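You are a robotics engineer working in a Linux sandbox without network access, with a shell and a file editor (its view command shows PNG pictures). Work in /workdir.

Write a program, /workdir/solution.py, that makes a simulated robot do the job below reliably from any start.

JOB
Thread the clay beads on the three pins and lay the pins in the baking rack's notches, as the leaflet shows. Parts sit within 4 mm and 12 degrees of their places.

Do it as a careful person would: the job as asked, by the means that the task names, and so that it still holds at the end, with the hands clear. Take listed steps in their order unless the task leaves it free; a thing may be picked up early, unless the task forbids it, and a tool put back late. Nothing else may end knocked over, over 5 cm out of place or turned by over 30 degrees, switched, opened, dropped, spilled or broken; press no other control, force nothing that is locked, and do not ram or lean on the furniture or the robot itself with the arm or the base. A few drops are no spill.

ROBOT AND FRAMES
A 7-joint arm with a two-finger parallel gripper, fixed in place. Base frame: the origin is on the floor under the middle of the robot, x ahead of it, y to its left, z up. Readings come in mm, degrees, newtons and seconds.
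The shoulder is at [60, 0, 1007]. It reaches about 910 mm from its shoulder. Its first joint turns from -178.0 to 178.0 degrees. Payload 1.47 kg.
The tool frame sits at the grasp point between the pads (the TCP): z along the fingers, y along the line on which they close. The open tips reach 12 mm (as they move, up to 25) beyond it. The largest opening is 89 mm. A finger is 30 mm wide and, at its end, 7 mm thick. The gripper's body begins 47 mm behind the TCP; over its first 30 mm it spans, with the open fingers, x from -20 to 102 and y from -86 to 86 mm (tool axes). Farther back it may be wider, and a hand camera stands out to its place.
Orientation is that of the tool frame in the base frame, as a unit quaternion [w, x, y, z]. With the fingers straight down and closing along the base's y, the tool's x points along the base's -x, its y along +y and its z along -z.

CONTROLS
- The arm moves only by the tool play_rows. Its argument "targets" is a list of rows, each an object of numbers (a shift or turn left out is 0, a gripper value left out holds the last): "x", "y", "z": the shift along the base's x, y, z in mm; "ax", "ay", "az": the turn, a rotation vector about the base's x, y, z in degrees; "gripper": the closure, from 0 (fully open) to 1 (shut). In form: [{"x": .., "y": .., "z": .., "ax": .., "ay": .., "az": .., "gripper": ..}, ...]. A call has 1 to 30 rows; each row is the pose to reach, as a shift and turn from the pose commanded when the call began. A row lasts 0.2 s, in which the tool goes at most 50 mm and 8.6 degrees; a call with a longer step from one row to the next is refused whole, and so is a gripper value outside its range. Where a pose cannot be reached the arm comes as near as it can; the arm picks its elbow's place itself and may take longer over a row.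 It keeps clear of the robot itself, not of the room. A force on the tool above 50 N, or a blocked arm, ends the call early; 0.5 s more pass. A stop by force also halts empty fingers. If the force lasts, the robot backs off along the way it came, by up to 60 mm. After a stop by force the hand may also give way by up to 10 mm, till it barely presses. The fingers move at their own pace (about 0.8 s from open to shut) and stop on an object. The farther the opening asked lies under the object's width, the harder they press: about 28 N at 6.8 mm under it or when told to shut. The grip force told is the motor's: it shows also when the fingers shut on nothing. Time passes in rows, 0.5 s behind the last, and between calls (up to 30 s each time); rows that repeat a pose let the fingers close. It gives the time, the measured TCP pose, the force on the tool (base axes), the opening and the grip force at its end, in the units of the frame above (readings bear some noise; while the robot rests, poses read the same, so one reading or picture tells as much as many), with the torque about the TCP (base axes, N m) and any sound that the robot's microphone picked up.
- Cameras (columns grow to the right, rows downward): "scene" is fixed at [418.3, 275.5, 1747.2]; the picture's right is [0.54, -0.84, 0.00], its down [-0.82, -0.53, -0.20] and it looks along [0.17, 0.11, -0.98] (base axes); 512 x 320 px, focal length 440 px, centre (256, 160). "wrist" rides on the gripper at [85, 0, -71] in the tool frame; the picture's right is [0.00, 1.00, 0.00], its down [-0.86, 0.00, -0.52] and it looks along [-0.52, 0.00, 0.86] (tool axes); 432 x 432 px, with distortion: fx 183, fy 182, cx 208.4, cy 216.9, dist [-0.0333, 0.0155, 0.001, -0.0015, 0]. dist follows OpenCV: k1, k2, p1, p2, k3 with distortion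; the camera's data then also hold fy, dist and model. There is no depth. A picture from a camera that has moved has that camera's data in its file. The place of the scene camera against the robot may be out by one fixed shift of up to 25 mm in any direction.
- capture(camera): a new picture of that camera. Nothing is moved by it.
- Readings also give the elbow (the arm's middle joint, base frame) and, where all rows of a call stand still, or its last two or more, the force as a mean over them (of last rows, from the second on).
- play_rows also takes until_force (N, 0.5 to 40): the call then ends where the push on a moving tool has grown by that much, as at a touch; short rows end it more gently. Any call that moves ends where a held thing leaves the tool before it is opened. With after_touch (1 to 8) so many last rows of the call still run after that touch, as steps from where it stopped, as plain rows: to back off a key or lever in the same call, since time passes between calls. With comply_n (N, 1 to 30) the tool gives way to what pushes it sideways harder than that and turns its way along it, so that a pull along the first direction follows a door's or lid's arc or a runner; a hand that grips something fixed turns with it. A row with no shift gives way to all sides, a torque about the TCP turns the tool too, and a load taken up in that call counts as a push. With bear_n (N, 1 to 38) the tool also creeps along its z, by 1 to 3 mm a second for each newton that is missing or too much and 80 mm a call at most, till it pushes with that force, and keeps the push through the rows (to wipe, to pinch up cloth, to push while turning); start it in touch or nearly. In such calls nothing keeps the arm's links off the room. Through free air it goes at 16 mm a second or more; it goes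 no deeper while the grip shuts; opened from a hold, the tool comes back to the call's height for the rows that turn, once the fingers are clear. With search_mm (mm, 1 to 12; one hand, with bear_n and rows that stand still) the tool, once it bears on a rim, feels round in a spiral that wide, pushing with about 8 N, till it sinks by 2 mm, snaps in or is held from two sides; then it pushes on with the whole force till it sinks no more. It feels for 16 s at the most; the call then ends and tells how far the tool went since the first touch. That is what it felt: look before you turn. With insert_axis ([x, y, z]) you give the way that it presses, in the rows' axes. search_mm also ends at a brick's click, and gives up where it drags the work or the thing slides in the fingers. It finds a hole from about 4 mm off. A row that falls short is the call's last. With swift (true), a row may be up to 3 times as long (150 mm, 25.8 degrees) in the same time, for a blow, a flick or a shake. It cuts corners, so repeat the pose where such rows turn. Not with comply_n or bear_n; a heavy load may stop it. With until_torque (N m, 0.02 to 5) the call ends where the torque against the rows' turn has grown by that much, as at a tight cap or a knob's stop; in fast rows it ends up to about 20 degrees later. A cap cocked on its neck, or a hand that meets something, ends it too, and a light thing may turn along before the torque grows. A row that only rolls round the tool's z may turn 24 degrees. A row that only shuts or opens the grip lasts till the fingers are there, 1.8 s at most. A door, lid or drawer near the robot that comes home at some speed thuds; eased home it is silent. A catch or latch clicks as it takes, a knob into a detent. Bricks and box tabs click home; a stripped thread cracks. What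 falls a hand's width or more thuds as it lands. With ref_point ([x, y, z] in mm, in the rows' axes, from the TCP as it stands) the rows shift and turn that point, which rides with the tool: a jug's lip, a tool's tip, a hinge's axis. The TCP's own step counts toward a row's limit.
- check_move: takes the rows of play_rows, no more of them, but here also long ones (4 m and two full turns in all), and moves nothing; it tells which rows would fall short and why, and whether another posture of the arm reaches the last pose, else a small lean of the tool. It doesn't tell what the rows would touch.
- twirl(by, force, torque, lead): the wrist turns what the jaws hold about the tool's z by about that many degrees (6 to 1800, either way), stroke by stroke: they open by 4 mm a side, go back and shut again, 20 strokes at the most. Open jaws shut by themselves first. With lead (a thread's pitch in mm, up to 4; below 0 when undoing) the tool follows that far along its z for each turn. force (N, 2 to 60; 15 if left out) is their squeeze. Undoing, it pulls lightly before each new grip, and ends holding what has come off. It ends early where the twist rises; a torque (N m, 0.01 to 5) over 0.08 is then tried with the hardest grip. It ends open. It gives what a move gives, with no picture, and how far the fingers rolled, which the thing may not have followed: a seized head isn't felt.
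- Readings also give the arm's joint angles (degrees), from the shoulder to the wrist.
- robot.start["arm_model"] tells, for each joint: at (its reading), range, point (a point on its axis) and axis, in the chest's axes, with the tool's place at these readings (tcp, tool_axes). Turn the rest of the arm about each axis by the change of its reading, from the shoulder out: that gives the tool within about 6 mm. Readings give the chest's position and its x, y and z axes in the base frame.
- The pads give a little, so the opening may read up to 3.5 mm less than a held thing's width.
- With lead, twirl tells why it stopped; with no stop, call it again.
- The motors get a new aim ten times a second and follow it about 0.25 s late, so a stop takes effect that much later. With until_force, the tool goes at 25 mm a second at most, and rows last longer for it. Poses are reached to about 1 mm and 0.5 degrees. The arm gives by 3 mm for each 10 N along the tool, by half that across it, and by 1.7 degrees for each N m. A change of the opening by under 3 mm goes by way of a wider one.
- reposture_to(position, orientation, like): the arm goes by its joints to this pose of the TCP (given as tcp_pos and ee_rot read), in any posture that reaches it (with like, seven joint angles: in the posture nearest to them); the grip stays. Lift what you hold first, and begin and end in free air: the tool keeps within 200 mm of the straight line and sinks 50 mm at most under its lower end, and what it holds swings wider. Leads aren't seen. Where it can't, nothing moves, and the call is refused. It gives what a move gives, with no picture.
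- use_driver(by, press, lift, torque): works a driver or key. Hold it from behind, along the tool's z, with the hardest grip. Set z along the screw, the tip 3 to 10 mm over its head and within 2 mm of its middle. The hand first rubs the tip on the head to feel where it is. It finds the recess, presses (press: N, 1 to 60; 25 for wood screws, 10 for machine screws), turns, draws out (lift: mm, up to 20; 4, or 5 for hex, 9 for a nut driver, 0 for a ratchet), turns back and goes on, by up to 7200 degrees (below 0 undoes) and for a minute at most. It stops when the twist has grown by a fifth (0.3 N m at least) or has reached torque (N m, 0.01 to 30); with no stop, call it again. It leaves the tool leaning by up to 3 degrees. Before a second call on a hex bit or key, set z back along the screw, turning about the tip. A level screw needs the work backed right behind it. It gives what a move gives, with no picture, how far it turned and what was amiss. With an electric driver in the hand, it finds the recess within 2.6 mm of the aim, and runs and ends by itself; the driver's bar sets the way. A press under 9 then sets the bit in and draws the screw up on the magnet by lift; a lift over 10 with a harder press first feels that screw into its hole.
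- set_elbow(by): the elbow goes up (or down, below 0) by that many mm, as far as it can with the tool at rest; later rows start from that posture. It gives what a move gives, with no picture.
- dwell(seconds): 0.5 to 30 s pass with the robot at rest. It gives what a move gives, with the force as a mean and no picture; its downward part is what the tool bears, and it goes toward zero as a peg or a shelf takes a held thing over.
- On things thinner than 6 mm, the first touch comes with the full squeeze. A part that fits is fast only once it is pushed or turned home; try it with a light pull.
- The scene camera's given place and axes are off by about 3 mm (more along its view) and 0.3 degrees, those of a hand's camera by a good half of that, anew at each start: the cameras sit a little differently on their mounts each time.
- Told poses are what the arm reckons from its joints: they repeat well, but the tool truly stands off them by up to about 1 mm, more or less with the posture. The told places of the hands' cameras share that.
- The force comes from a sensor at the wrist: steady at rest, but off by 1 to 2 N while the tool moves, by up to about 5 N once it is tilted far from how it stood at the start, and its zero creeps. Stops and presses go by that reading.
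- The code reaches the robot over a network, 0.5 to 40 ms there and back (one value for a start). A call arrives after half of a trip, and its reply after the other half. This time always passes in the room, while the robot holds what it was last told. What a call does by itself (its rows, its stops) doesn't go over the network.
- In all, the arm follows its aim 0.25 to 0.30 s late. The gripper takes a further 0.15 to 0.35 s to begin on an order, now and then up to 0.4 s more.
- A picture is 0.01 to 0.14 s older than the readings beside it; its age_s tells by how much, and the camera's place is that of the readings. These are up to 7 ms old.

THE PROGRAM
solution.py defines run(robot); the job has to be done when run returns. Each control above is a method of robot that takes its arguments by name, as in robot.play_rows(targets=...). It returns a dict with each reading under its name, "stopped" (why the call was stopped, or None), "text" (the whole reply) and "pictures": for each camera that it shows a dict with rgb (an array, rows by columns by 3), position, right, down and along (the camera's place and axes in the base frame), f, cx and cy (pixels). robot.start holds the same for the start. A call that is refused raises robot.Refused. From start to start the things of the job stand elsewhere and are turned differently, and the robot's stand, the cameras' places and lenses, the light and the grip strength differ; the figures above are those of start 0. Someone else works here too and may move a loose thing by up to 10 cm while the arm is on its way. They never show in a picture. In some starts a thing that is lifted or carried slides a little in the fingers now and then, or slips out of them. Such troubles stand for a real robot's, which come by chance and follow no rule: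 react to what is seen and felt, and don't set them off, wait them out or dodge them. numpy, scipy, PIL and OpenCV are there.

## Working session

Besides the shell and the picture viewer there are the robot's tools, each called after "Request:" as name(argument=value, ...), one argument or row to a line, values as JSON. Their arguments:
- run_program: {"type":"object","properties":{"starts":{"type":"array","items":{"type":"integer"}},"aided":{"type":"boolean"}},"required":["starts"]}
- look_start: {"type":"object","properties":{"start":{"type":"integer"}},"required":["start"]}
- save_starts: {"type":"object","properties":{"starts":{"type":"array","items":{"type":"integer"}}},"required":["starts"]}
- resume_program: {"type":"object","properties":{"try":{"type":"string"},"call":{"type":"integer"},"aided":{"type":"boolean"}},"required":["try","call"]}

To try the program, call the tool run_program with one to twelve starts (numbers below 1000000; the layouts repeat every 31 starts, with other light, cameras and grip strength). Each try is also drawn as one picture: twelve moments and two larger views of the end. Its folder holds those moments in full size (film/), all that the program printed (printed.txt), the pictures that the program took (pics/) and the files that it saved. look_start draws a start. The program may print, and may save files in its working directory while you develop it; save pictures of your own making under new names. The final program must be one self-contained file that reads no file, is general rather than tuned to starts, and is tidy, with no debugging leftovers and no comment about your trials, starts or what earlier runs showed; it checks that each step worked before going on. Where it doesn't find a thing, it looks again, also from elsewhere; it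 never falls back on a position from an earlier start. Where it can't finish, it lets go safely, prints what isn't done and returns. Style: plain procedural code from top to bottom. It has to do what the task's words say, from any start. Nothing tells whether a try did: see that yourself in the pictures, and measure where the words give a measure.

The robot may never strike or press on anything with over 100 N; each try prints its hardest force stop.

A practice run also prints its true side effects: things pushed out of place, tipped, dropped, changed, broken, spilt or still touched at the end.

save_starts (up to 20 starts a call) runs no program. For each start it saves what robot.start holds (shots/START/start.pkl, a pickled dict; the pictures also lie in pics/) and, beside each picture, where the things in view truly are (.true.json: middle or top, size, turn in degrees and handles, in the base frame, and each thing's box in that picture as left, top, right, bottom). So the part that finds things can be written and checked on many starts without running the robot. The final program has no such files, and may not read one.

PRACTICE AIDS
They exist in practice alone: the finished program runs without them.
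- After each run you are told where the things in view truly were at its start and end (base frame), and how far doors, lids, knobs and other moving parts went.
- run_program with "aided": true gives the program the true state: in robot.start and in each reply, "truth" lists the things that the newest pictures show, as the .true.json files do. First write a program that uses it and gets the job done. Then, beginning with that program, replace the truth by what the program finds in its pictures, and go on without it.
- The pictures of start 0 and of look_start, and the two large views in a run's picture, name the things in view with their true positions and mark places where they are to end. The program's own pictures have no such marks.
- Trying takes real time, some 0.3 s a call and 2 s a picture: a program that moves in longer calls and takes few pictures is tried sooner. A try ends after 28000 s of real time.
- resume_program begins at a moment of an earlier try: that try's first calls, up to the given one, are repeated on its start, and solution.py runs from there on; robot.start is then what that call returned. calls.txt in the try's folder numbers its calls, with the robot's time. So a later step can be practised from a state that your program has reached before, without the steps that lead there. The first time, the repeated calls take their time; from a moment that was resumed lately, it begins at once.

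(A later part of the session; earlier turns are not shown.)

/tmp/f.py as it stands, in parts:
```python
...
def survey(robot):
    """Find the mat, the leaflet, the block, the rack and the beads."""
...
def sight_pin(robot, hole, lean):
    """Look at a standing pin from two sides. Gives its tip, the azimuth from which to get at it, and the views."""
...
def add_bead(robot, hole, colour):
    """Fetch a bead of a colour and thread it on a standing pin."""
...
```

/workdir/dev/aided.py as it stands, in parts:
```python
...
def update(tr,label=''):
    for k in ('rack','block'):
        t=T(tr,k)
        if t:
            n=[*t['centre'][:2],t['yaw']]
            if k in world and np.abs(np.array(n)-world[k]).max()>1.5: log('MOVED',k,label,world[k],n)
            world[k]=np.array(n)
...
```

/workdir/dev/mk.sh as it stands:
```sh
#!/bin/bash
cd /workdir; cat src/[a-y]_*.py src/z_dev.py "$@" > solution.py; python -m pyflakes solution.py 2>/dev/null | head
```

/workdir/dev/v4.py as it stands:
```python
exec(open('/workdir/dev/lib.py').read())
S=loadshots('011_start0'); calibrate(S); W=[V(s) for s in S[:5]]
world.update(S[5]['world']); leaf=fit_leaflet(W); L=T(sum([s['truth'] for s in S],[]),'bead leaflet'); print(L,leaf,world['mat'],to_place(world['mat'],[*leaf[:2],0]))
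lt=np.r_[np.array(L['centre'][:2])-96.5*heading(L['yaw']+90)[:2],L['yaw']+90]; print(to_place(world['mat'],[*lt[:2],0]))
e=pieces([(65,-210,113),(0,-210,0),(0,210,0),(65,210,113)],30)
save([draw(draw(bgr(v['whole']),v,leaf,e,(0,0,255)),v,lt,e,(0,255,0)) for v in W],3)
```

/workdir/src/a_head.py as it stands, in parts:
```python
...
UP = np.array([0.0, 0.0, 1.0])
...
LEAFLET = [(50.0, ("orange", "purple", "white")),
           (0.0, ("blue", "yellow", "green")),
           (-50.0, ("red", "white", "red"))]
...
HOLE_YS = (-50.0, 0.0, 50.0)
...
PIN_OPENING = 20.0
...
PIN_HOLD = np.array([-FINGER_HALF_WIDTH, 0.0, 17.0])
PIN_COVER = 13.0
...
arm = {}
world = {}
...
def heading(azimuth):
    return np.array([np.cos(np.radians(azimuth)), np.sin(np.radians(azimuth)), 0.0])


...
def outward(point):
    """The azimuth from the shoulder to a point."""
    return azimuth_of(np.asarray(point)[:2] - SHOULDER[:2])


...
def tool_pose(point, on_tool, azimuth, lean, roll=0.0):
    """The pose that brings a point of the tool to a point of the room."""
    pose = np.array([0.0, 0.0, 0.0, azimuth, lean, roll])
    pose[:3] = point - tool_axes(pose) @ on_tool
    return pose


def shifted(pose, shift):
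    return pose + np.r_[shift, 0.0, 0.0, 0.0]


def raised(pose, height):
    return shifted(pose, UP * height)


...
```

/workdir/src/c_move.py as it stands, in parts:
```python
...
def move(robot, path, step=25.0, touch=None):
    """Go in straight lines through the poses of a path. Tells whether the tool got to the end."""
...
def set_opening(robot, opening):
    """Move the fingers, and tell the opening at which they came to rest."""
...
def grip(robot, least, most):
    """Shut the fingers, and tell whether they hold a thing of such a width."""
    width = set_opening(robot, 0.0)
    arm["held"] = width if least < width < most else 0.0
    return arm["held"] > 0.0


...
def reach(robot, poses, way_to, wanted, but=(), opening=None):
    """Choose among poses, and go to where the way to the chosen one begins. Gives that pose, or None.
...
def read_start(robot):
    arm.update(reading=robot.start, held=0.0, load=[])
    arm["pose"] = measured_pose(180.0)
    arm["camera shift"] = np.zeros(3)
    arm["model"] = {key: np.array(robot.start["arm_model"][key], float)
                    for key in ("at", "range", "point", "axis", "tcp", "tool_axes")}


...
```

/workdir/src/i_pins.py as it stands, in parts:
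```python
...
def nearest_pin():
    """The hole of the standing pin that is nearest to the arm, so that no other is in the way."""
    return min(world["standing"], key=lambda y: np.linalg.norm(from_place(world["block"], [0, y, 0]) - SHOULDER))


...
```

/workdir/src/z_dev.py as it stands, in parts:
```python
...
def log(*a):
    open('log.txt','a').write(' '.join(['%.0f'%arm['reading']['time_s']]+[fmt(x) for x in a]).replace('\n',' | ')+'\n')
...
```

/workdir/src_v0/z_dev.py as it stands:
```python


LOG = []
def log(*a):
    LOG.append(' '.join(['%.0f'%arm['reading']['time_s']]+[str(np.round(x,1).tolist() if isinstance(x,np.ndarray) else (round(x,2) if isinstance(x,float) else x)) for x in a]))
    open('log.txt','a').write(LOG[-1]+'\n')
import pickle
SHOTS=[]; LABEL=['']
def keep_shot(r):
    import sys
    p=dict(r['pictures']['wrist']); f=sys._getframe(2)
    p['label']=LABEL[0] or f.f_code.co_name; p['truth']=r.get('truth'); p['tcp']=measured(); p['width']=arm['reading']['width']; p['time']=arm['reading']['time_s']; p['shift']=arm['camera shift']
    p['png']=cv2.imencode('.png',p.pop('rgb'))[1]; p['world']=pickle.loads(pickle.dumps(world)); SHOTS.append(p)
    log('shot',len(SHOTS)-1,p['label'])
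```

Request:
run_program(
  starts=[5,39,42,1,3,6],
  aided=true,
)

```text
start 5: the program ran to its end; ended at 583 s after 377 calls; force stops 0; side effects: none; picture: runs/047_start5/film.png
truly, at the start (base frame, mm): steel baking rack middle [606.0, -107.0, 763.0], turned 72.0 degrees; baking pin middle [605.0, 48.0, 818.0], turned -103.0 degrees; red clay bead middle [770.0, -226.0, 750.0], turned -129.0 degrees; white clay bead middle [642.0, -365.0, 750.0], turned 3.0 degrees; red clay bead middle [783.0, -112.0, 750.0], turned -130.0 degrees; baking pin middle [653.0, 37.0, 818.0], turned -103.0 degrees; blue clay bead middle [618.0, -325.0, 750.0], turned -136.0 degrees; yellow clay bead middle [437.0, -168.0, 750.0], turned -92.0 degrees; green clay bead middle [739.0, -159.0, 750.0], turned 164.0 degrees; baking pin middle [702.0, 25.0, 818.0], turned -103.0 degrees; orange clay bead middle [686.0, -225.0, 750.0], turned 58.0 degrees; purple clay bead middle [561.0, -212.0, 750.0], turned 47.0 degrees; white clay bead middle [679.0, -314.0, 750.0], turned 0.0 degrees; drilled pin block middle [653.0, 37.0, 754.0], turned -103.0 degrees
truly, at the end (base frame, mm): steel baking rack middle [606.0, -107.0, 763.0], turned 72.0 degrees; baking pin middle [603.0, 44.0, 818.0], turned -102.0 degrees; red clay bead middle [770.0, -226.0, 750.0], turned -129.0 degrees; white clay bead middle [603.0, 44.0, 846.0], turned 6.0 degrees; red clay bead middle [783.0, -112.0, 750.0], turned -130.0 degrees; baking pin middle [652.0, 34.0, 818.0], turned -101.0 degrees; blue clay bead middle [618.0, -325.0, 750.0], turned -136.0 degrees; yellow clay bead middle [437.0, -168.0, 750.0], turned -92.0 degrees; green clay bead middle [739.0,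 -159.0, 750.0], turned 164.0 degrees; baking pin middle [702.0, 24.0, 818.0], turned -101.0 degrees; orange clay bead middle [603.0, 44.0, 806.0], turned 20.0 degrees; purple clay bead middle [603.0, 44.0, 826.0], turned 26.0 degrees; white clay bead middle [679.0, -314.0, 750.0], turned 0.0 degrees; drilled pin block middle [652.0, 34.0, 754.0], turned -101.0 degrees; medium red clay log middle [675.0, 208.0, 760.0], turned 40.0 degrees; dark green clay log middle [591.0, 259.0, 760.0], turned -110.0 degrees

start 39: the program ran to its end; ended at 281 s after 188 calls; force stops 0; side effects: none; picture: runs/047_start39/film.png
truly, at the start (base frame, mm): steel baking rack middle [685.0, -131.0, 763.0], turned -77.0 degrees; baking pin middle [615.0, 2.0, 818.0], turned -64.0 degrees; red clay bead middle [629.0, -279.0, 750.0], turned -46.0 degrees; white clay bead middle [611.0, -340.0, 750.0], turned 152.0 degrees; red clay bead middle [805.0, -341.0, 750.0], turned 101.0 degrees; baking pin middle [660.0, 24.0, 818.0], turned -64.0 degrees; blue clay bead middle [698.0, -438.0, 750.0], turned 19.0 degrees; yellow clay bead middle [679.0, -290.0, 750.0], turned -84.0 degrees; green clay bead middle [600.0, -226.0, 750.0], turned -174.0 degrees; baking pin middle [705.0, 45.0, 818.0], turned -64.0 degrees; orange clay bead middle [730.0, -230.0, 750.0], turned 22.0 degrees; purple clay bead middle [493.0, -261.0, 750.0], turned -67.0 degrees; white clay bead middle [490.0, -178.0, 750.0], turned 132.0 degrees
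truly, at the end (base frame, mm): steel baking rack middle [685.0, -131.0, 763.0], turned -77.0 degrees; baking pin middle [668.0, -34.0, 764.0], turned -140.0 degrees; red clay bead middle [629.0, -279.0, 750.0], turned -46.0 degrees; white clay bead middle [711.0, -63.0, 751.0], turned 43.0 degrees; red clay bead middle [805.0, -341.0, 750.0], turned 101.0 degrees; baking pin middle [659.0, 25.0, 818.0], turned -65.0 degrees; blue clay bead middle [698.0, -438.0, 750.0], turned 19.0 degrees; yellow clay bead middle [679.0, -290.0, 750.0], turned -84.0 degrees; green clay bead middle [600.0, -226.0, 750.0], turned -174.0 degrees; baking pin middle [705.0, 46.0, 818.0], turned -65.0 degrees; orange clay bead middle [679.0, -40.0, 760.0], turned 104.0 degrees; purple clay bead middle [694.0, -52.0, 755.0], turned -131.0 degrees; white clay bead middle [490.0, -178.0, 750.0], turned 132.0 degrees; drilled pin block middle [659.0, 25.0, 754.0], turned -65.0 degrees; medium red clay log middle [675.0, 208.0, 760.0], turned 40.0 degrees; dark green clay log middle [591.0, 259.0, 760.0], turned -110.0 degrees

start 42: the program ran to its end; ended at 453 s after 299 calls; force stops 0; side effects: none; picture: runs/047_start42/film.png
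truly, at the start (base frame, mm): steel baking rack middle [607.0, -209.0, 763.0], turned -99.0 degrees; baking pin middle [618.0, -10.0, 818.0], turned -72.0 degrees; red clay bead middle [515.0, -438.0, 750.0], turned 153.0 degrees; white clay bead middle [470.0, -281.0, 750.0], turned 63.0 degrees; red clay bead middle [706.0, -356.0, 750.0], turned 38.0 degrees; baking pin middle [665.0, 5.0, 818.0], turned -72.0 degrees; blue clay bead middle [741.0, -169.0, 750.0], turned 108.0 degrees; yellow clay bead middle [467.0, -192.0, 750.0], turned 151.0 degrees; green clay bead middle [542.0, -382.0, 750.0], turned -146.0 degrees; baking pin middle [713.0, 20.0, 818.0], turned -72.0 degrees; orange clay bead middle [493.0, -92.0, 750.0], turned -31.0 degrees; purple clay bead middle [613.0, -451.0, 750.0], turned -36.0 degrees; white clay bead middle [634.0, -91.0, 750.0], turned -173.0 degrees
truly, at the end (base frame, mm): steel baking rack middle [607.0, -209.0, 763.0], turned -99.0 degrees; baking pin middle [647.0, -4.0, 824.0], turned -80.0 degrees; red clay bead middle [515.0, -438.0, 750.0], turned 153.0 degrees; white clay bead middle [470.0, -281.0, 750.0], turned 63.0 degrees; red clay bead middle [706.0, -356.0, 750.0], turned 38.0 degrees; baking pin middle [669.0, 6.0, 818.0], turned -73.0 degrees; blue clay bead middle [741.0, -169.0, 750.0], turned 108.0 degrees; yellow clay bead middle [467.0, -192.0, 750.0], turned 151.0 degrees; green clay bead middle [542.0, -382.0, 750.0], turned -146.0 degrees; baking pin middle [713.0, 19.0, 818.0], turned -72.0 degrees; purple clay bead middle [653.0, -2.0, 833.0], turned -40.0 degrees; white clay bead middle [662.0, -1.0, 852.0], turned 147.0 degrees; drilled pin block middle [665.0, 4.0, 754.0], turned -72.0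 degrees; medium red clay log middle [625.0, 158.0, 760.0], turned 40.0 degrees; dark green clay log middle [541.0, 209.0, 760.0], turned -110.0 degrees; large blue clay log middle [708.0, 208.0, 760.0], turned -55.0 degrees

start 1: the program ran to its end; ended at 381 s after 251 calls; force stops 0; side effects: none; picture: runs/047_start1/film.png
truly, at the start (base frame, mm): steel baking rack middle [619.0, -270.0, 763.0], turned -97.0 degrees; baking pin middle [617.0, -144.0, 818.0], turned -80.0 degrees; red clay bead middle [492.0, -302.0, 750.0], turned -164.0 degrees; white clay bead middle [677.0, -382.0, 750.0], turned 3.0 degrees; red clay bead middle [378.0, -309.0, 750.0], turned 95.0 degrees; baking pin middle [667.0, -135.0, 818.0], turned -80.0 degrees; blue clay bead middle [416.0, -548.0, 750.0], turned -122.0 degrees; yellow clay bead middle [520.0, -455.0, 750.0], turned -159.0 degrees; green clay bead middle [744.0, -336.0, 750.0], turned -97.0 degrees; baking pin middle [716.0, -126.0, 818.0], turned -80.0 degrees; orange clay bead middle [667.0, -508.0, 750.0], turned 27.0 degrees; purple clay bead middle [611.0, -403.0, 750.0], turned 48.0 degrees; white clay bead middle [500.0, -387.0, 750.0], turned 2.0 degrees
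truly, at the end (base frame, mm): steel baking rack middle [619.0, -270.0, 763.0], turned -97.0 degrees; baking pin middle [645.0, -141.0, 826.0], turned -58.0 degrees; red clay bead middle [492.0, -302.0, 750.0], turned -164.0 degrees; white clay bead middle [659.0, -139.0, 853.0], turned -21.0 degrees; red clay bead middle [378.0, -309.0, 750.0], turned 95.0 degrees; baking pin middle [671.0, -135.0, 818.0], turned -80.0 degrees; blue clay bead middle [416.0, -548.0, 750.0], turned -122.0 degrees; yellow clay bead middle [520.0, -455.0, 750.0], turned -159.0 degrees; green clay bead middle [744.0, -336.0, 750.0], turned -97.0 degrees; baking pin middle [716.0, -127.0, 818.0], turned -79.0 degrees; purple clay bead middle [651.0, -140.0, 835.0], turned 35.0 degrees; white clay bead middle [500.0, -387.0, 750.0], turned 2.0 degrees; drilled pin block middle [667.0, -136.0, 754.0], turned -79.0 degrees; medium red clay log middle [625.0, 58.0, 760.0], turned 40.0 degrees; large blue clay log middle [708.0, 108.0, 760.0], turned -55.0 degrees; bead leaflet middle [876.0, -285.0, 873.0], turned -90.0 degrees

start 3: the program ran to its end; ended at 540 s after 336 calls; force stops 0; side effects: none; picture: runs/047_start3/film.png
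truly, at the start (base frame, mm): steel baking rack middle [494.0, -244.0, 763.0], turned 88.0 degrees; baking pin middle [622.0, 1.0, 818.0], turned -111.0 degrees; red clay bead middle [650.0, -199.0, 750.0], turned -1.0 degrees; white clay bead middle [480.0, -115.0, 750.0], turned 158.0 degrees; red clay bead middle [523.0, -99.0, 750.0], turned -119.0 degrees; baking pin middle [669.0, -17.0, 818.0], turned -111.0 degrees; blue clay bead middle [561.0, -399.0, 750.0], turned -106.0 degrees; yellow clay bead middle [599.0, -476.0, 750.0], turned 18.0 degrees; green clay bead middle [623.0, -435.0, 750.0], turned 98.0 degrees; baking pin middle [716.0, -35.0, 818.0], turned -111.0 degrees; orange clay bead middle [702.0, -405.0, 750.0], turned 91.0 degrees; purple clay bead middle [651.0, -137.0, 750.0], turned 114.0 degrees; white clay bead middle [705.0, -176.0, 750.0], turned 134.0 degrees; dark green clay log middle [541.0, 209.0, 760.0], turned -110.0 degrees; medium red clay log middle [625.0, 158.0, 760.0], turned 40.0 degrees; small red clay log middle [512.0, 308.0, 760.0], turned -35.0 degrees
truly, at the end (base frame, mm): steel baking rack middle [494.0, -244.0, 763.0], turned 88.0 degrees; baking pin middle [622.0, 1.0, 818.0], turned -103.0 degrees; red clay bead middle [650.0, -199.0, 750.0], turned -1.0 degrees; white clay bead middle [480.0, -115.0, 750.0], turned 158.0 degrees; red clay bead middle [523.0, -99.0, 750.0], turned -119.0 degrees; baking pin middle [669.0, -18.0, 818.0], turned -111.0 degrees; blue clay bead middle [561.0, -399.0, 750.0], turned -106.0 degrees; yellow clay bead middle [599.0, -476.0, 750.0], turned 18.0 degrees; green clay bead middle [623.0, -435.0, 750.0], turned 98.0 degrees; baking pin middle [715.0, -35.0,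 818.0], turned -111.0 degrees; orange clay bead middle [622.0, 1.0, 809.0], turned 84.0 degrees; purple clay bead middle [622.0, 1.0, 829.0], turned 84.0 degrees; white clay bead middle [622.0, 1.0, 849.0], turned 107.0 degrees; drilled pin block middle [669.0, -18.0, 754.0], turned -111.0 degrees; medium red clay log middle [625.0, 158.0, 760.0], turned 40.0 degrees; dark green clay log middle [541.0, 209.0, 760.0], turned -110.0 degrees

start 6: the program ran to its end; ended at 222 s after 162 calls; force stops 0; side effects: none; picture: runs/047_start6/film.png
truly, at the start (base frame, mm): steel baking rack middle [608.0, -221.0, 763.0], turned 167.0 degrees; baking pin middle [579.0, -73.0, 818.0], turned -63.0 degrees; red clay bead middle [464.0, -132.0, 750.0], turned 34.0 degrees; white clay bead middle [580.0, -348.0, 750.0], turned -153.0 degrees; red clay bead middle [376.0, -121.0, 750.0], turned -92.0 degrees; baking pin middle [624.0, -50.0, 818.0], turned -63.0 degrees; blue clay bead middle [485.0, -233.0, 750.0], turned 92.0 degrees; yellow clay bead middle [419.0, -309.0, 750.0], turned 94.0 degrees; green clay bead middle [562.0, -412.0, 750.0], turned -140.0 degrees; baking pin middle [668.0, -28.0, 818.0], turned -63.0 degrees; orange clay bead middle [640.0, -385.0, 750.0], turned 150.0 degrees; purple clay bead middle [505.0, -45.0, 750.0], turned -18.0 degrees; white clay bead middle [502.0, -333.0, 750.0], turned -40.0 degrees; drilled pin block middle [624.0, -50.0, 754.0], turned -63.0 degrees; medium red clay log middle [625.0, 158.0, 760.0], turned 40.0 degrees; dark green clay log middle [541.0, 209.0, 760.0], turned -110.0 degrees
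truly, at the end (base frame, mm): steel baking rack middle [608.0, -221.0, 763.0], turned 167.0 degrees; baking pin middle [647.0, -64.0, 777.0], turned -72.0 degrees; red clay bead middle [464.0, -132.0, 750.0], turned 34.0 degrees; white clay bead middle [580.0, -348.0, 750.0], turned -153.0 degrees; red clay bead middle [376.0, -121.0, 750.0], turned -92.0 degrees; baking pin middle [624.0, -50.0, 818.0], turned -65.0 degrees; blue clay bead middle [485.0, -233.0, 750.0], turned 92.0 degrees; yellow clay bead middle [419.0, -309.0, 750.0], turned 94.0 degrees; green clay bead middle [562.0, -412.0, 750.0], turned -140.0 degrees; baking pin middle [668.0, -27.0, 818.0], turned -63.0 degrees; orange clay bead middle [638.0, -66.0, 778.0], turned 110.0 degrees; purple clay bead middle [659.0, -61.0, 778.0], turned 92.0 degrees; white clay bead middle [683.0, -55.0, 778.0], turned -73.0 degrees; drilled pin block middle [624.0, -50.0, 754.0], turned -63.0 degrees; medium red clay log middle [625.0, 158.0, 760.0], turned 40.0 degrees; dark green clay log middle [541.0, 209.0, 760.0], turned -110.0 degrees
```

```bash
cd /workdir; cp keep/v4.py solution.py; for d in runs/047*; do echo $d ok=$(grep -c "LIFT ok" $d/log.txt) backstop=$(grep -c "LIFT backstop" $d/log.txt); grep -E "LIFT (SLIP|gone)|CRASH" $d/log.txt | cut -c1-120; done
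```

```text
runs/047_start1 ok=22 backstop=4
184 LIFT SLIP 4 12.00 [-0.8, -1.8, -0.0] 949.50
381 LIFT gone
runs/047_start3 ok=40 backstop=4
runs/047_start39 ok=12 backstop=1
244 LIFT SLIP 10 12.00 [-0.5, 2.2, -2.5] 964.20
281 LIFT gone
runs/047_start42 ok=27 backstop=2
152 LIFT SLIP 1 4.00 [-2.2, 0.0, -0.6] 916.70
414 LIFT SLIP 26 12.00 [-0.9, -0.6, 1.8] 952.90
453 LIFT gone
runs/047_start5 ok=36 backstop=1
183 LIFT SLIP 4 12.00 [-0.2, 1.6, 1.0] 967.82
235 LIFT SLIP 8 12.00 [-1.8, -1.4, -1.4] 965.10
396 LIFT SLIP 23 4.00 [-0.8, -1.1, 0.4] 924.10
426 LIFT SLIP 25 4.00 [1.0, -1.8, -0.2] 915.50
runs/047_start6 ok=6 backstop=0
198 LIFT SLIP 6 12.00 [0.7, -1.0, -0.8] 965.40
222 LIFT gone
```

```bash
cd /workdir; cat > dev/x_lift2.py <<'E'

def real_run(robot):
    read_start(robot); world.clear()
    world.update(beads=[], standing={hole: [] for hole in HOLE_YS}, laid=[], settled=set())
    survey(robot); notch,colours=LEAFLET[0]; hole=nearest_pin()
    for c in colours: add_bead(robot,hole,c)
    tip=sight_pin(robot,hole,45.0)[0]; set_opening(robot,PIN_OPENING)
    way=lambda pose:[shifted(pose,25.0*UP-50.0*heading(pose[3])),pose]
    pose=reach(robot,[tool_pose(tip-PIN_COVER*UP,PIN_HOLD,outward(tip)+a,75.0) for a in (0,15,-15,30,-30)],way,6.0,but=[hole])
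    for k in range(160):
        v=k%4
        at=tool_pose(tip-(13.0,13.0,13.0,20.0)[v]*UP,PIN_HOLD-[0,0,(0,0,7.0,7.0)[v]],pose[3],75.0)
        stage='grip'
        try:
            move(robot,[at],step=6.0)
            if not grip(robot,2.0,6.0): log('LIFT gone'); break
            if v==0:
                stage='rest'; move(robot,[at]*12)
            stage='lift'; move(robot,[raised(at,16.0)]*8,step=8.0)
            log('LIFT ok',v)
            stage='lower'; move(robot,[raised(at,1.0)],step=6.0)
        except Slipped:
            log('LIFT SLIP',v,stage,k,arm['pose'][2]-at[2],arm['reading']['stopped'],arm['reading']['text'][:0])
        set_opening(robot,PIN_OPENING)
def judge(robot): pass
E
dev/mk.sh dev/x_lift2.py
```

```text
(no output)
```

Request:
run_program(
  starts=[5,42,39],
  aided=true,
)

```text
start 5: the program ran to its end; ended at 1413 s after 942 calls; force stops 0; side effects: none; picture: runs/048_start5/film.png
truly, at the start (base frame, mm): steel baking rack middle [606.0, -107.0, 763.0], turned 72.0 degrees; baking pin middle [605.0, 48.0, 818.0], turned -103.0 degrees; red clay bead middle [770.0, -226.0, 750.0], turned -129.0 degrees; white clay bead middle [642.0, -365.0, 750.0], turned 3.0 degrees; red clay bead middle [783.0, -112.0, 750.0], turned -130.0 degrees; baking pin middle [653.0, 37.0, 818.0], turned -103.0 degrees; blue clay bead middle [618.0, -325.0, 750.0], turned -136.0 degrees; yellow clay bead middle [437.0, -168.0, 750.0], turned -92.0 degrees; green clay bead middle [739.0, -159.0, 750.0], turned 164.0 degrees; baking pin middle [702.0, 25.0, 818.0], turned -103.0 degrees; orange clay bead middle [686.0, -225.0, 750.0], turned 58.0 degrees; purple clay bead middle [561.0, -212.0, 750.0], turned 47.0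 degrees; white clay bead middle [679.0, -314.0, 750.0], turned 0.0 degrees; drilled pin block middle [653.0, 37.0, 754.0], turned -103.0 degrees
truly, at the end (base frame, mm): steel baking rack middle [606.0, -107.0, 763.0], turned 72.0 degrees; baking pin middle [613.0, 47.0, 818.0], turned -100.0 degrees; red clay bead middle [770.0, -226.0, 750.0], turned -129.0 degrees; white clay bead middle [642.0, -365.0, 750.0], turned 3.0 degrees; red clay bead middle [783.0, -112.0, 750.0], turned -130.0 degrees; baking pin middle [662.0, 36.0, 818.0], turned -103.0 degrees; blue clay bead middle [618.0, -325.0, 750.0], turned -136.0 degrees; yellow clay bead middle [437.0, -168.0, 750.0], turned -92.0 degrees; green clay bead middle [739.0, -159.0, 750.0], turned 164.0 degrees; baking pin middle [711.0, 24.0, 818.0], turned -103.0 degrees; orange clay bead middle [613.0, 48.0, 809.0], turned 19.0 degrees; purple clay bead middle [613.0, 48.0, 829.0], turned 29.0 degrees; white clay bead middle [613.0, 48.0, 849.0], turned 65.0 degrees; drilled pin block middle [662.0, 36.0, 754.0], turned -104.0 degrees; medium red clay log middle [675.0, 208.0, 760.0], turned 40.0 degrees; dark green clay log middle [591.0, 259.0, 760.0], turned -110.0 degrees

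start 42: the program ran to its end; ended at 1392 s after 936 calls; force stops 0; side effects: none; picture: runs/048_start42/film.png
truly, at the start (base frame, mm): steel baking rack middle [607.0, -209.0, 763.0], turned -99.0 degrees; baking pin middle [618.0, -10.0, 818.0], turned -72.0 degrees; red clay bead middle [515.0, -438.0, 750.0], turned 153.0 degrees; white clay bead middle [470.0, -281.0, 750.0], turned 63.0 degrees; red clay bead middle [706.0, -356.0, 750.0], turned 38.0 degrees; baking pin middle [665.0, 5.0, 818.0], turned -72.0 degrees; blue clay bead middle [741.0, -169.0, 750.0], turned 108.0 degrees; yellow clay bead middle [467.0, -192.0, 750.0], turned 151.0 degrees; green clay bead middle [542.0, -382.0, 750.0], turned -146.0 degrees; baking pin middle [713.0, 20.0, 818.0], turned -72.0 degrees; orange clay bead middle [493.0, -92.0, 750.0], turned -31.0 degrees; purple clay bead middle [613.0, -451.0, 750.0], turned -36.0 degrees; white clay bead middle [634.0, -91.0, 750.0], turned -173.0 degrees
truly, at the end (base frame, mm): steel baking rack middle [607.0, -209.0, 763.0], turned -99.0 degrees; baking pin middle [619.0, -12.0, 818.0], turned -75.0 degrees; red clay bead middle [515.0, -438.0, 750.0], turned 153.0 degrees; white clay bead middle [470.0, -281.0, 750.0], turned 63.0 degrees; red clay bead middle [706.0, -356.0, 750.0], turned 38.0 degrees; baking pin middle [667.0, 4.0, 818.0], turned -72.0 degrees; blue clay bead middle [741.0, -169.0, 750.0], turned 108.0 degrees; yellow clay bead middle [467.0, -192.0, 750.0], turned 151.0 degrees; green clay bead middle [542.0, -382.0, 750.0], turned -146.0 degrees; baking pin middle [714.0, 20.0, 818.0], turned -72.0 degrees; orange clay bead middle [620.0, -12.0, 809.0],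 turned -65.0 degrees; purple clay bead middle [619.0, -12.0, 829.0], turned -42.0 degrees; white clay bead middle [619.0, -12.0, 849.0], turned 138.0 degrees; drilled pin block middle [667.0, 4.0, 754.0], turned -72.0 degrees; medium red clay log middle [625.0, 158.0, 760.0], turned 40.0 degrees; large blue clay log middle [708.0, 208.0, 760.0], turned -55.0 degrees

start 39: the program ran to its end; ended at 1377 s after 933 calls; force stops 0; side effects: none; picture: runs/048_start39/film.png
truly, at the start (base frame, mm): steel baking rack middle [685.0, -131.0, 763.0], turned -77.0 degrees; baking pin middle [615.0, 2.0, 818.0], turned -64.0 degrees; red clay bead middle [629.0, -279.0, 750.0], turned -46.0 degrees; white clay bead middle [611.0, -340.0, 750.0], turned 152.0 degrees; red clay bead middle [805.0, -341.0, 750.0], turned 101.0 degrees; baking pin middle [660.0, 24.0, 818.0], turned -64.0 degrees; blue clay bead middle [698.0, -438.0, 750.0], turned 19.0 degrees; yellow clay bead middle [679.0, -290.0, 750.0], turned -84.0 degrees; green clay bead middle [600.0, -226.0, 750.0], turned -174.0 degrees; baking pin middle [705.0, 45.0, 818.0], turned -64.0 degrees; orange clay bead middle [730.0, -230.0, 750.0], turned 22.0 degrees; purple clay bead middle [493.0, -261.0, 750.0], turned -67.0 degrees; white clay bead middle [490.0, -178.0, 750.0], turned 132.0 degrees
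truly, at the end (base frame, mm): steel baking rack middle [685.0, -131.0, 763.0], turned -77.0 degrees; baking pin middle [619.0, 2.0, 818.0], turned -74.0 degrees; red clay bead middle [629.0, -279.0, 750.0], turned -46.0 degrees; white clay bead middle [619.0, 3.0, 849.0], turned 133.0 degrees; red clay bead middle [805.0, -341.0, 750.0], turned 101.0 degrees; baking pin middle [663.0, 24.0, 818.0], turned -64.0 degrees; blue clay bead middle [698.0, -438.0, 750.0], turned 19.0 degrees; yellow clay bead middle [679.0, -290.0, 750.0], turned -84.0 degrees; green clay bead middle [600.0, -226.0, 750.0], turned -174.0 degrees; baking pin middle [709.0, 46.0, 818.0], turned -63.0 degrees; orange clay bead middle [619.0, 3.0, 809.0], turned -11.0 degrees; purple clay bead middle [619.0, 3.0, 829.0], turned -83.0 degrees; white clay bead middle [490.0, -178.0, 750.0], turned 132.0 degrees; drilled pin block middle [663.0, 24.0, 754.0], turned -64.0 degrees; medium red clay log middle [675.0, 208.0, 760.0], turned 40.0 degrees; dark green clay log middle [591.0, 259.0, 760.0], turned -110.0 degrees
```

```bash
cd /workdir; cp keep/v4.py solution.py; for d in runs/048*; do echo $d ok=$(grep "LIFT ok" $d/log.txt | awk '{print $4}' | sort | uniq -c | tr '\n' ' '); grep -E "LIFT (SLIP|gone)|CRASH" $d/log.txt | cut -c1-130; done
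```

```text
runs/048_start39 ok= 39 0 38 1 37 2 40 3
284 LIFT SLIP 2 lift 18 16.12 stopped in row 8: the held thing left the tool; the commanded pose is now the measured one 
376 LIFT SLIP 2 lift 30 15.52 stopped in row 7: the held thing left the tool; the commanded pose is now the measured one 
547 LIFT SLIP 0 lift 52 15.91 stopped in row 8: the held thing left the tool; the commanded pose is now the measured one 
992 LIFT SLIP 1 lift 109 15.71 stopped in row 8: the held thing left the tool; the commanded pose is now the measured one 
1363 LIFT SLIP 1 lift 157 15.51 stopped in row 7: the held thing left the tool; the commanded pose is now the measured one 
1369 LIFT SLIP 2 lift 158 16.52 stopped in row 8: the held thing left the tool; the commanded pose is now the measured one 
runs/048_start42 ok= 37 0 40 1 37 2 40 3
319 LIFT SLIP 2 lift 22 15.72 stopped in row 9: the held thing left the tool; the commanded pose is now the measured one 
367 LIFT SLIP 0 lift 28 15.51 stopped in row 8: the held thing left the tool; the commanded pose is now the measured one 
619 LIFT SLIP 0 lift 60 15.51 stopped in row 7: the held thing left the tool; the commanded pose is now the measured one 
757 LIFT SLIP 2 lift 78 15.72 stopped in row 8: the held thing left the tool; the commanded pose is now the measured one 
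944 LIFT SLIP 2 lift 102 16.62 stopped in row 10: the held thing left the tool; the commanded pose is now the measured one 
1305 LIFT SLIP 0 lift 148 15.71 stopped in row 8: the held thing left the tool; the commanded pose is now the measured one 
runs/048_start5 ok= 36 0 37 1 39 2 40 3
181 LIFT SLIP 0 lift 4 15.61 stopped in row 8: the held thing left the tool; the commanded pose is now the measured one 
212 LIFT SLIP 0 lift 8 15.91 stopped in row 8: the held thing left the tool; the commanded pose is now the measured one 
494 LIFT SLIP 0 lift 44 15.81 stopped in row 7: the held thing left the tool; the commanded pose is now the measured one 
689 LIFT SLIP 0 lift 68 16.21 stopped in row 7: the held thing left the tool; the commanded pose is now the measured one 
733 LIFT SLIP 2 lift 74 16.02 stopped in row 7: the held thing left the tool; the commanded pose is now the measured one 
882 LIFT SLIP 1 lift 93 15.81 stopped in row 8: the held thing left the tool; the commanded pose is now the measured one 
1014 LIFT SLIP 1 lift 109 16.01 stopped in row 9: the held thing left the tool; the commanded pose is now the measured one 
1208 LIFT SLIP 1 lift 133 15.71 stopped in row 9: the held thing left the tool; the commanded pose is now the measured one 
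```

```bash
cd /workdir && ls && ls keep src dev && wc -l src/* solution.py
```

```text
dev
keep
pics
runs
shots
solution.py
src
src_v0
start0
view
dev:
aided.py
base.py
cam.py
chk.py
common.py
e1.py
e10.py
e11.py
e2.py
e3.py
e4.py
e5.py
e6.py
e7.py
e8.py
e9.py
ed.py
end042.txt
end043.txt
ev.sh
final.py
kin.py
lays.py
legs.py
lib.py
mk.sh
montage.py
shorts.py
shots.py
stats.py
sum.sh
t1.py
t10.py
t11.py
t12.py
t2.py
t3.py
t4.py
t5.py
t6.py
t7.py
t8.py
t9.py
v1.py
v2.py
v3.py
v4.py
v5.py
v6.py
v7.py
worlds.pkl
worlds.py
x_drop.py
x_drop2.py
x_drop3.py
x_drop4.py
x_leg2.py
x_leg3.py
x_legs.py
x_lift.py
x_lift2.py
x_split.py

keep:
v1.py
v2.py
v3.py
v4.py

src:
a_head.py
b_clear.py
c_move.py
d_see.py
e_mat.py
f_beads.py
g_track.py
h_beads.py
i_pins.py
z_dev.py
   149 src/a_head.py
   104 src/b_clear.py
   302 src/c_move.py
   220 src/d_see.py
   107 src/e_mat.py
   170 src/f_beads.py
   106 src/g_track.py
   202 src/h_beads.py
   245 src/i_pins.py
    55 src/z_dev.py
  1566 solution.py
  3226 total
```

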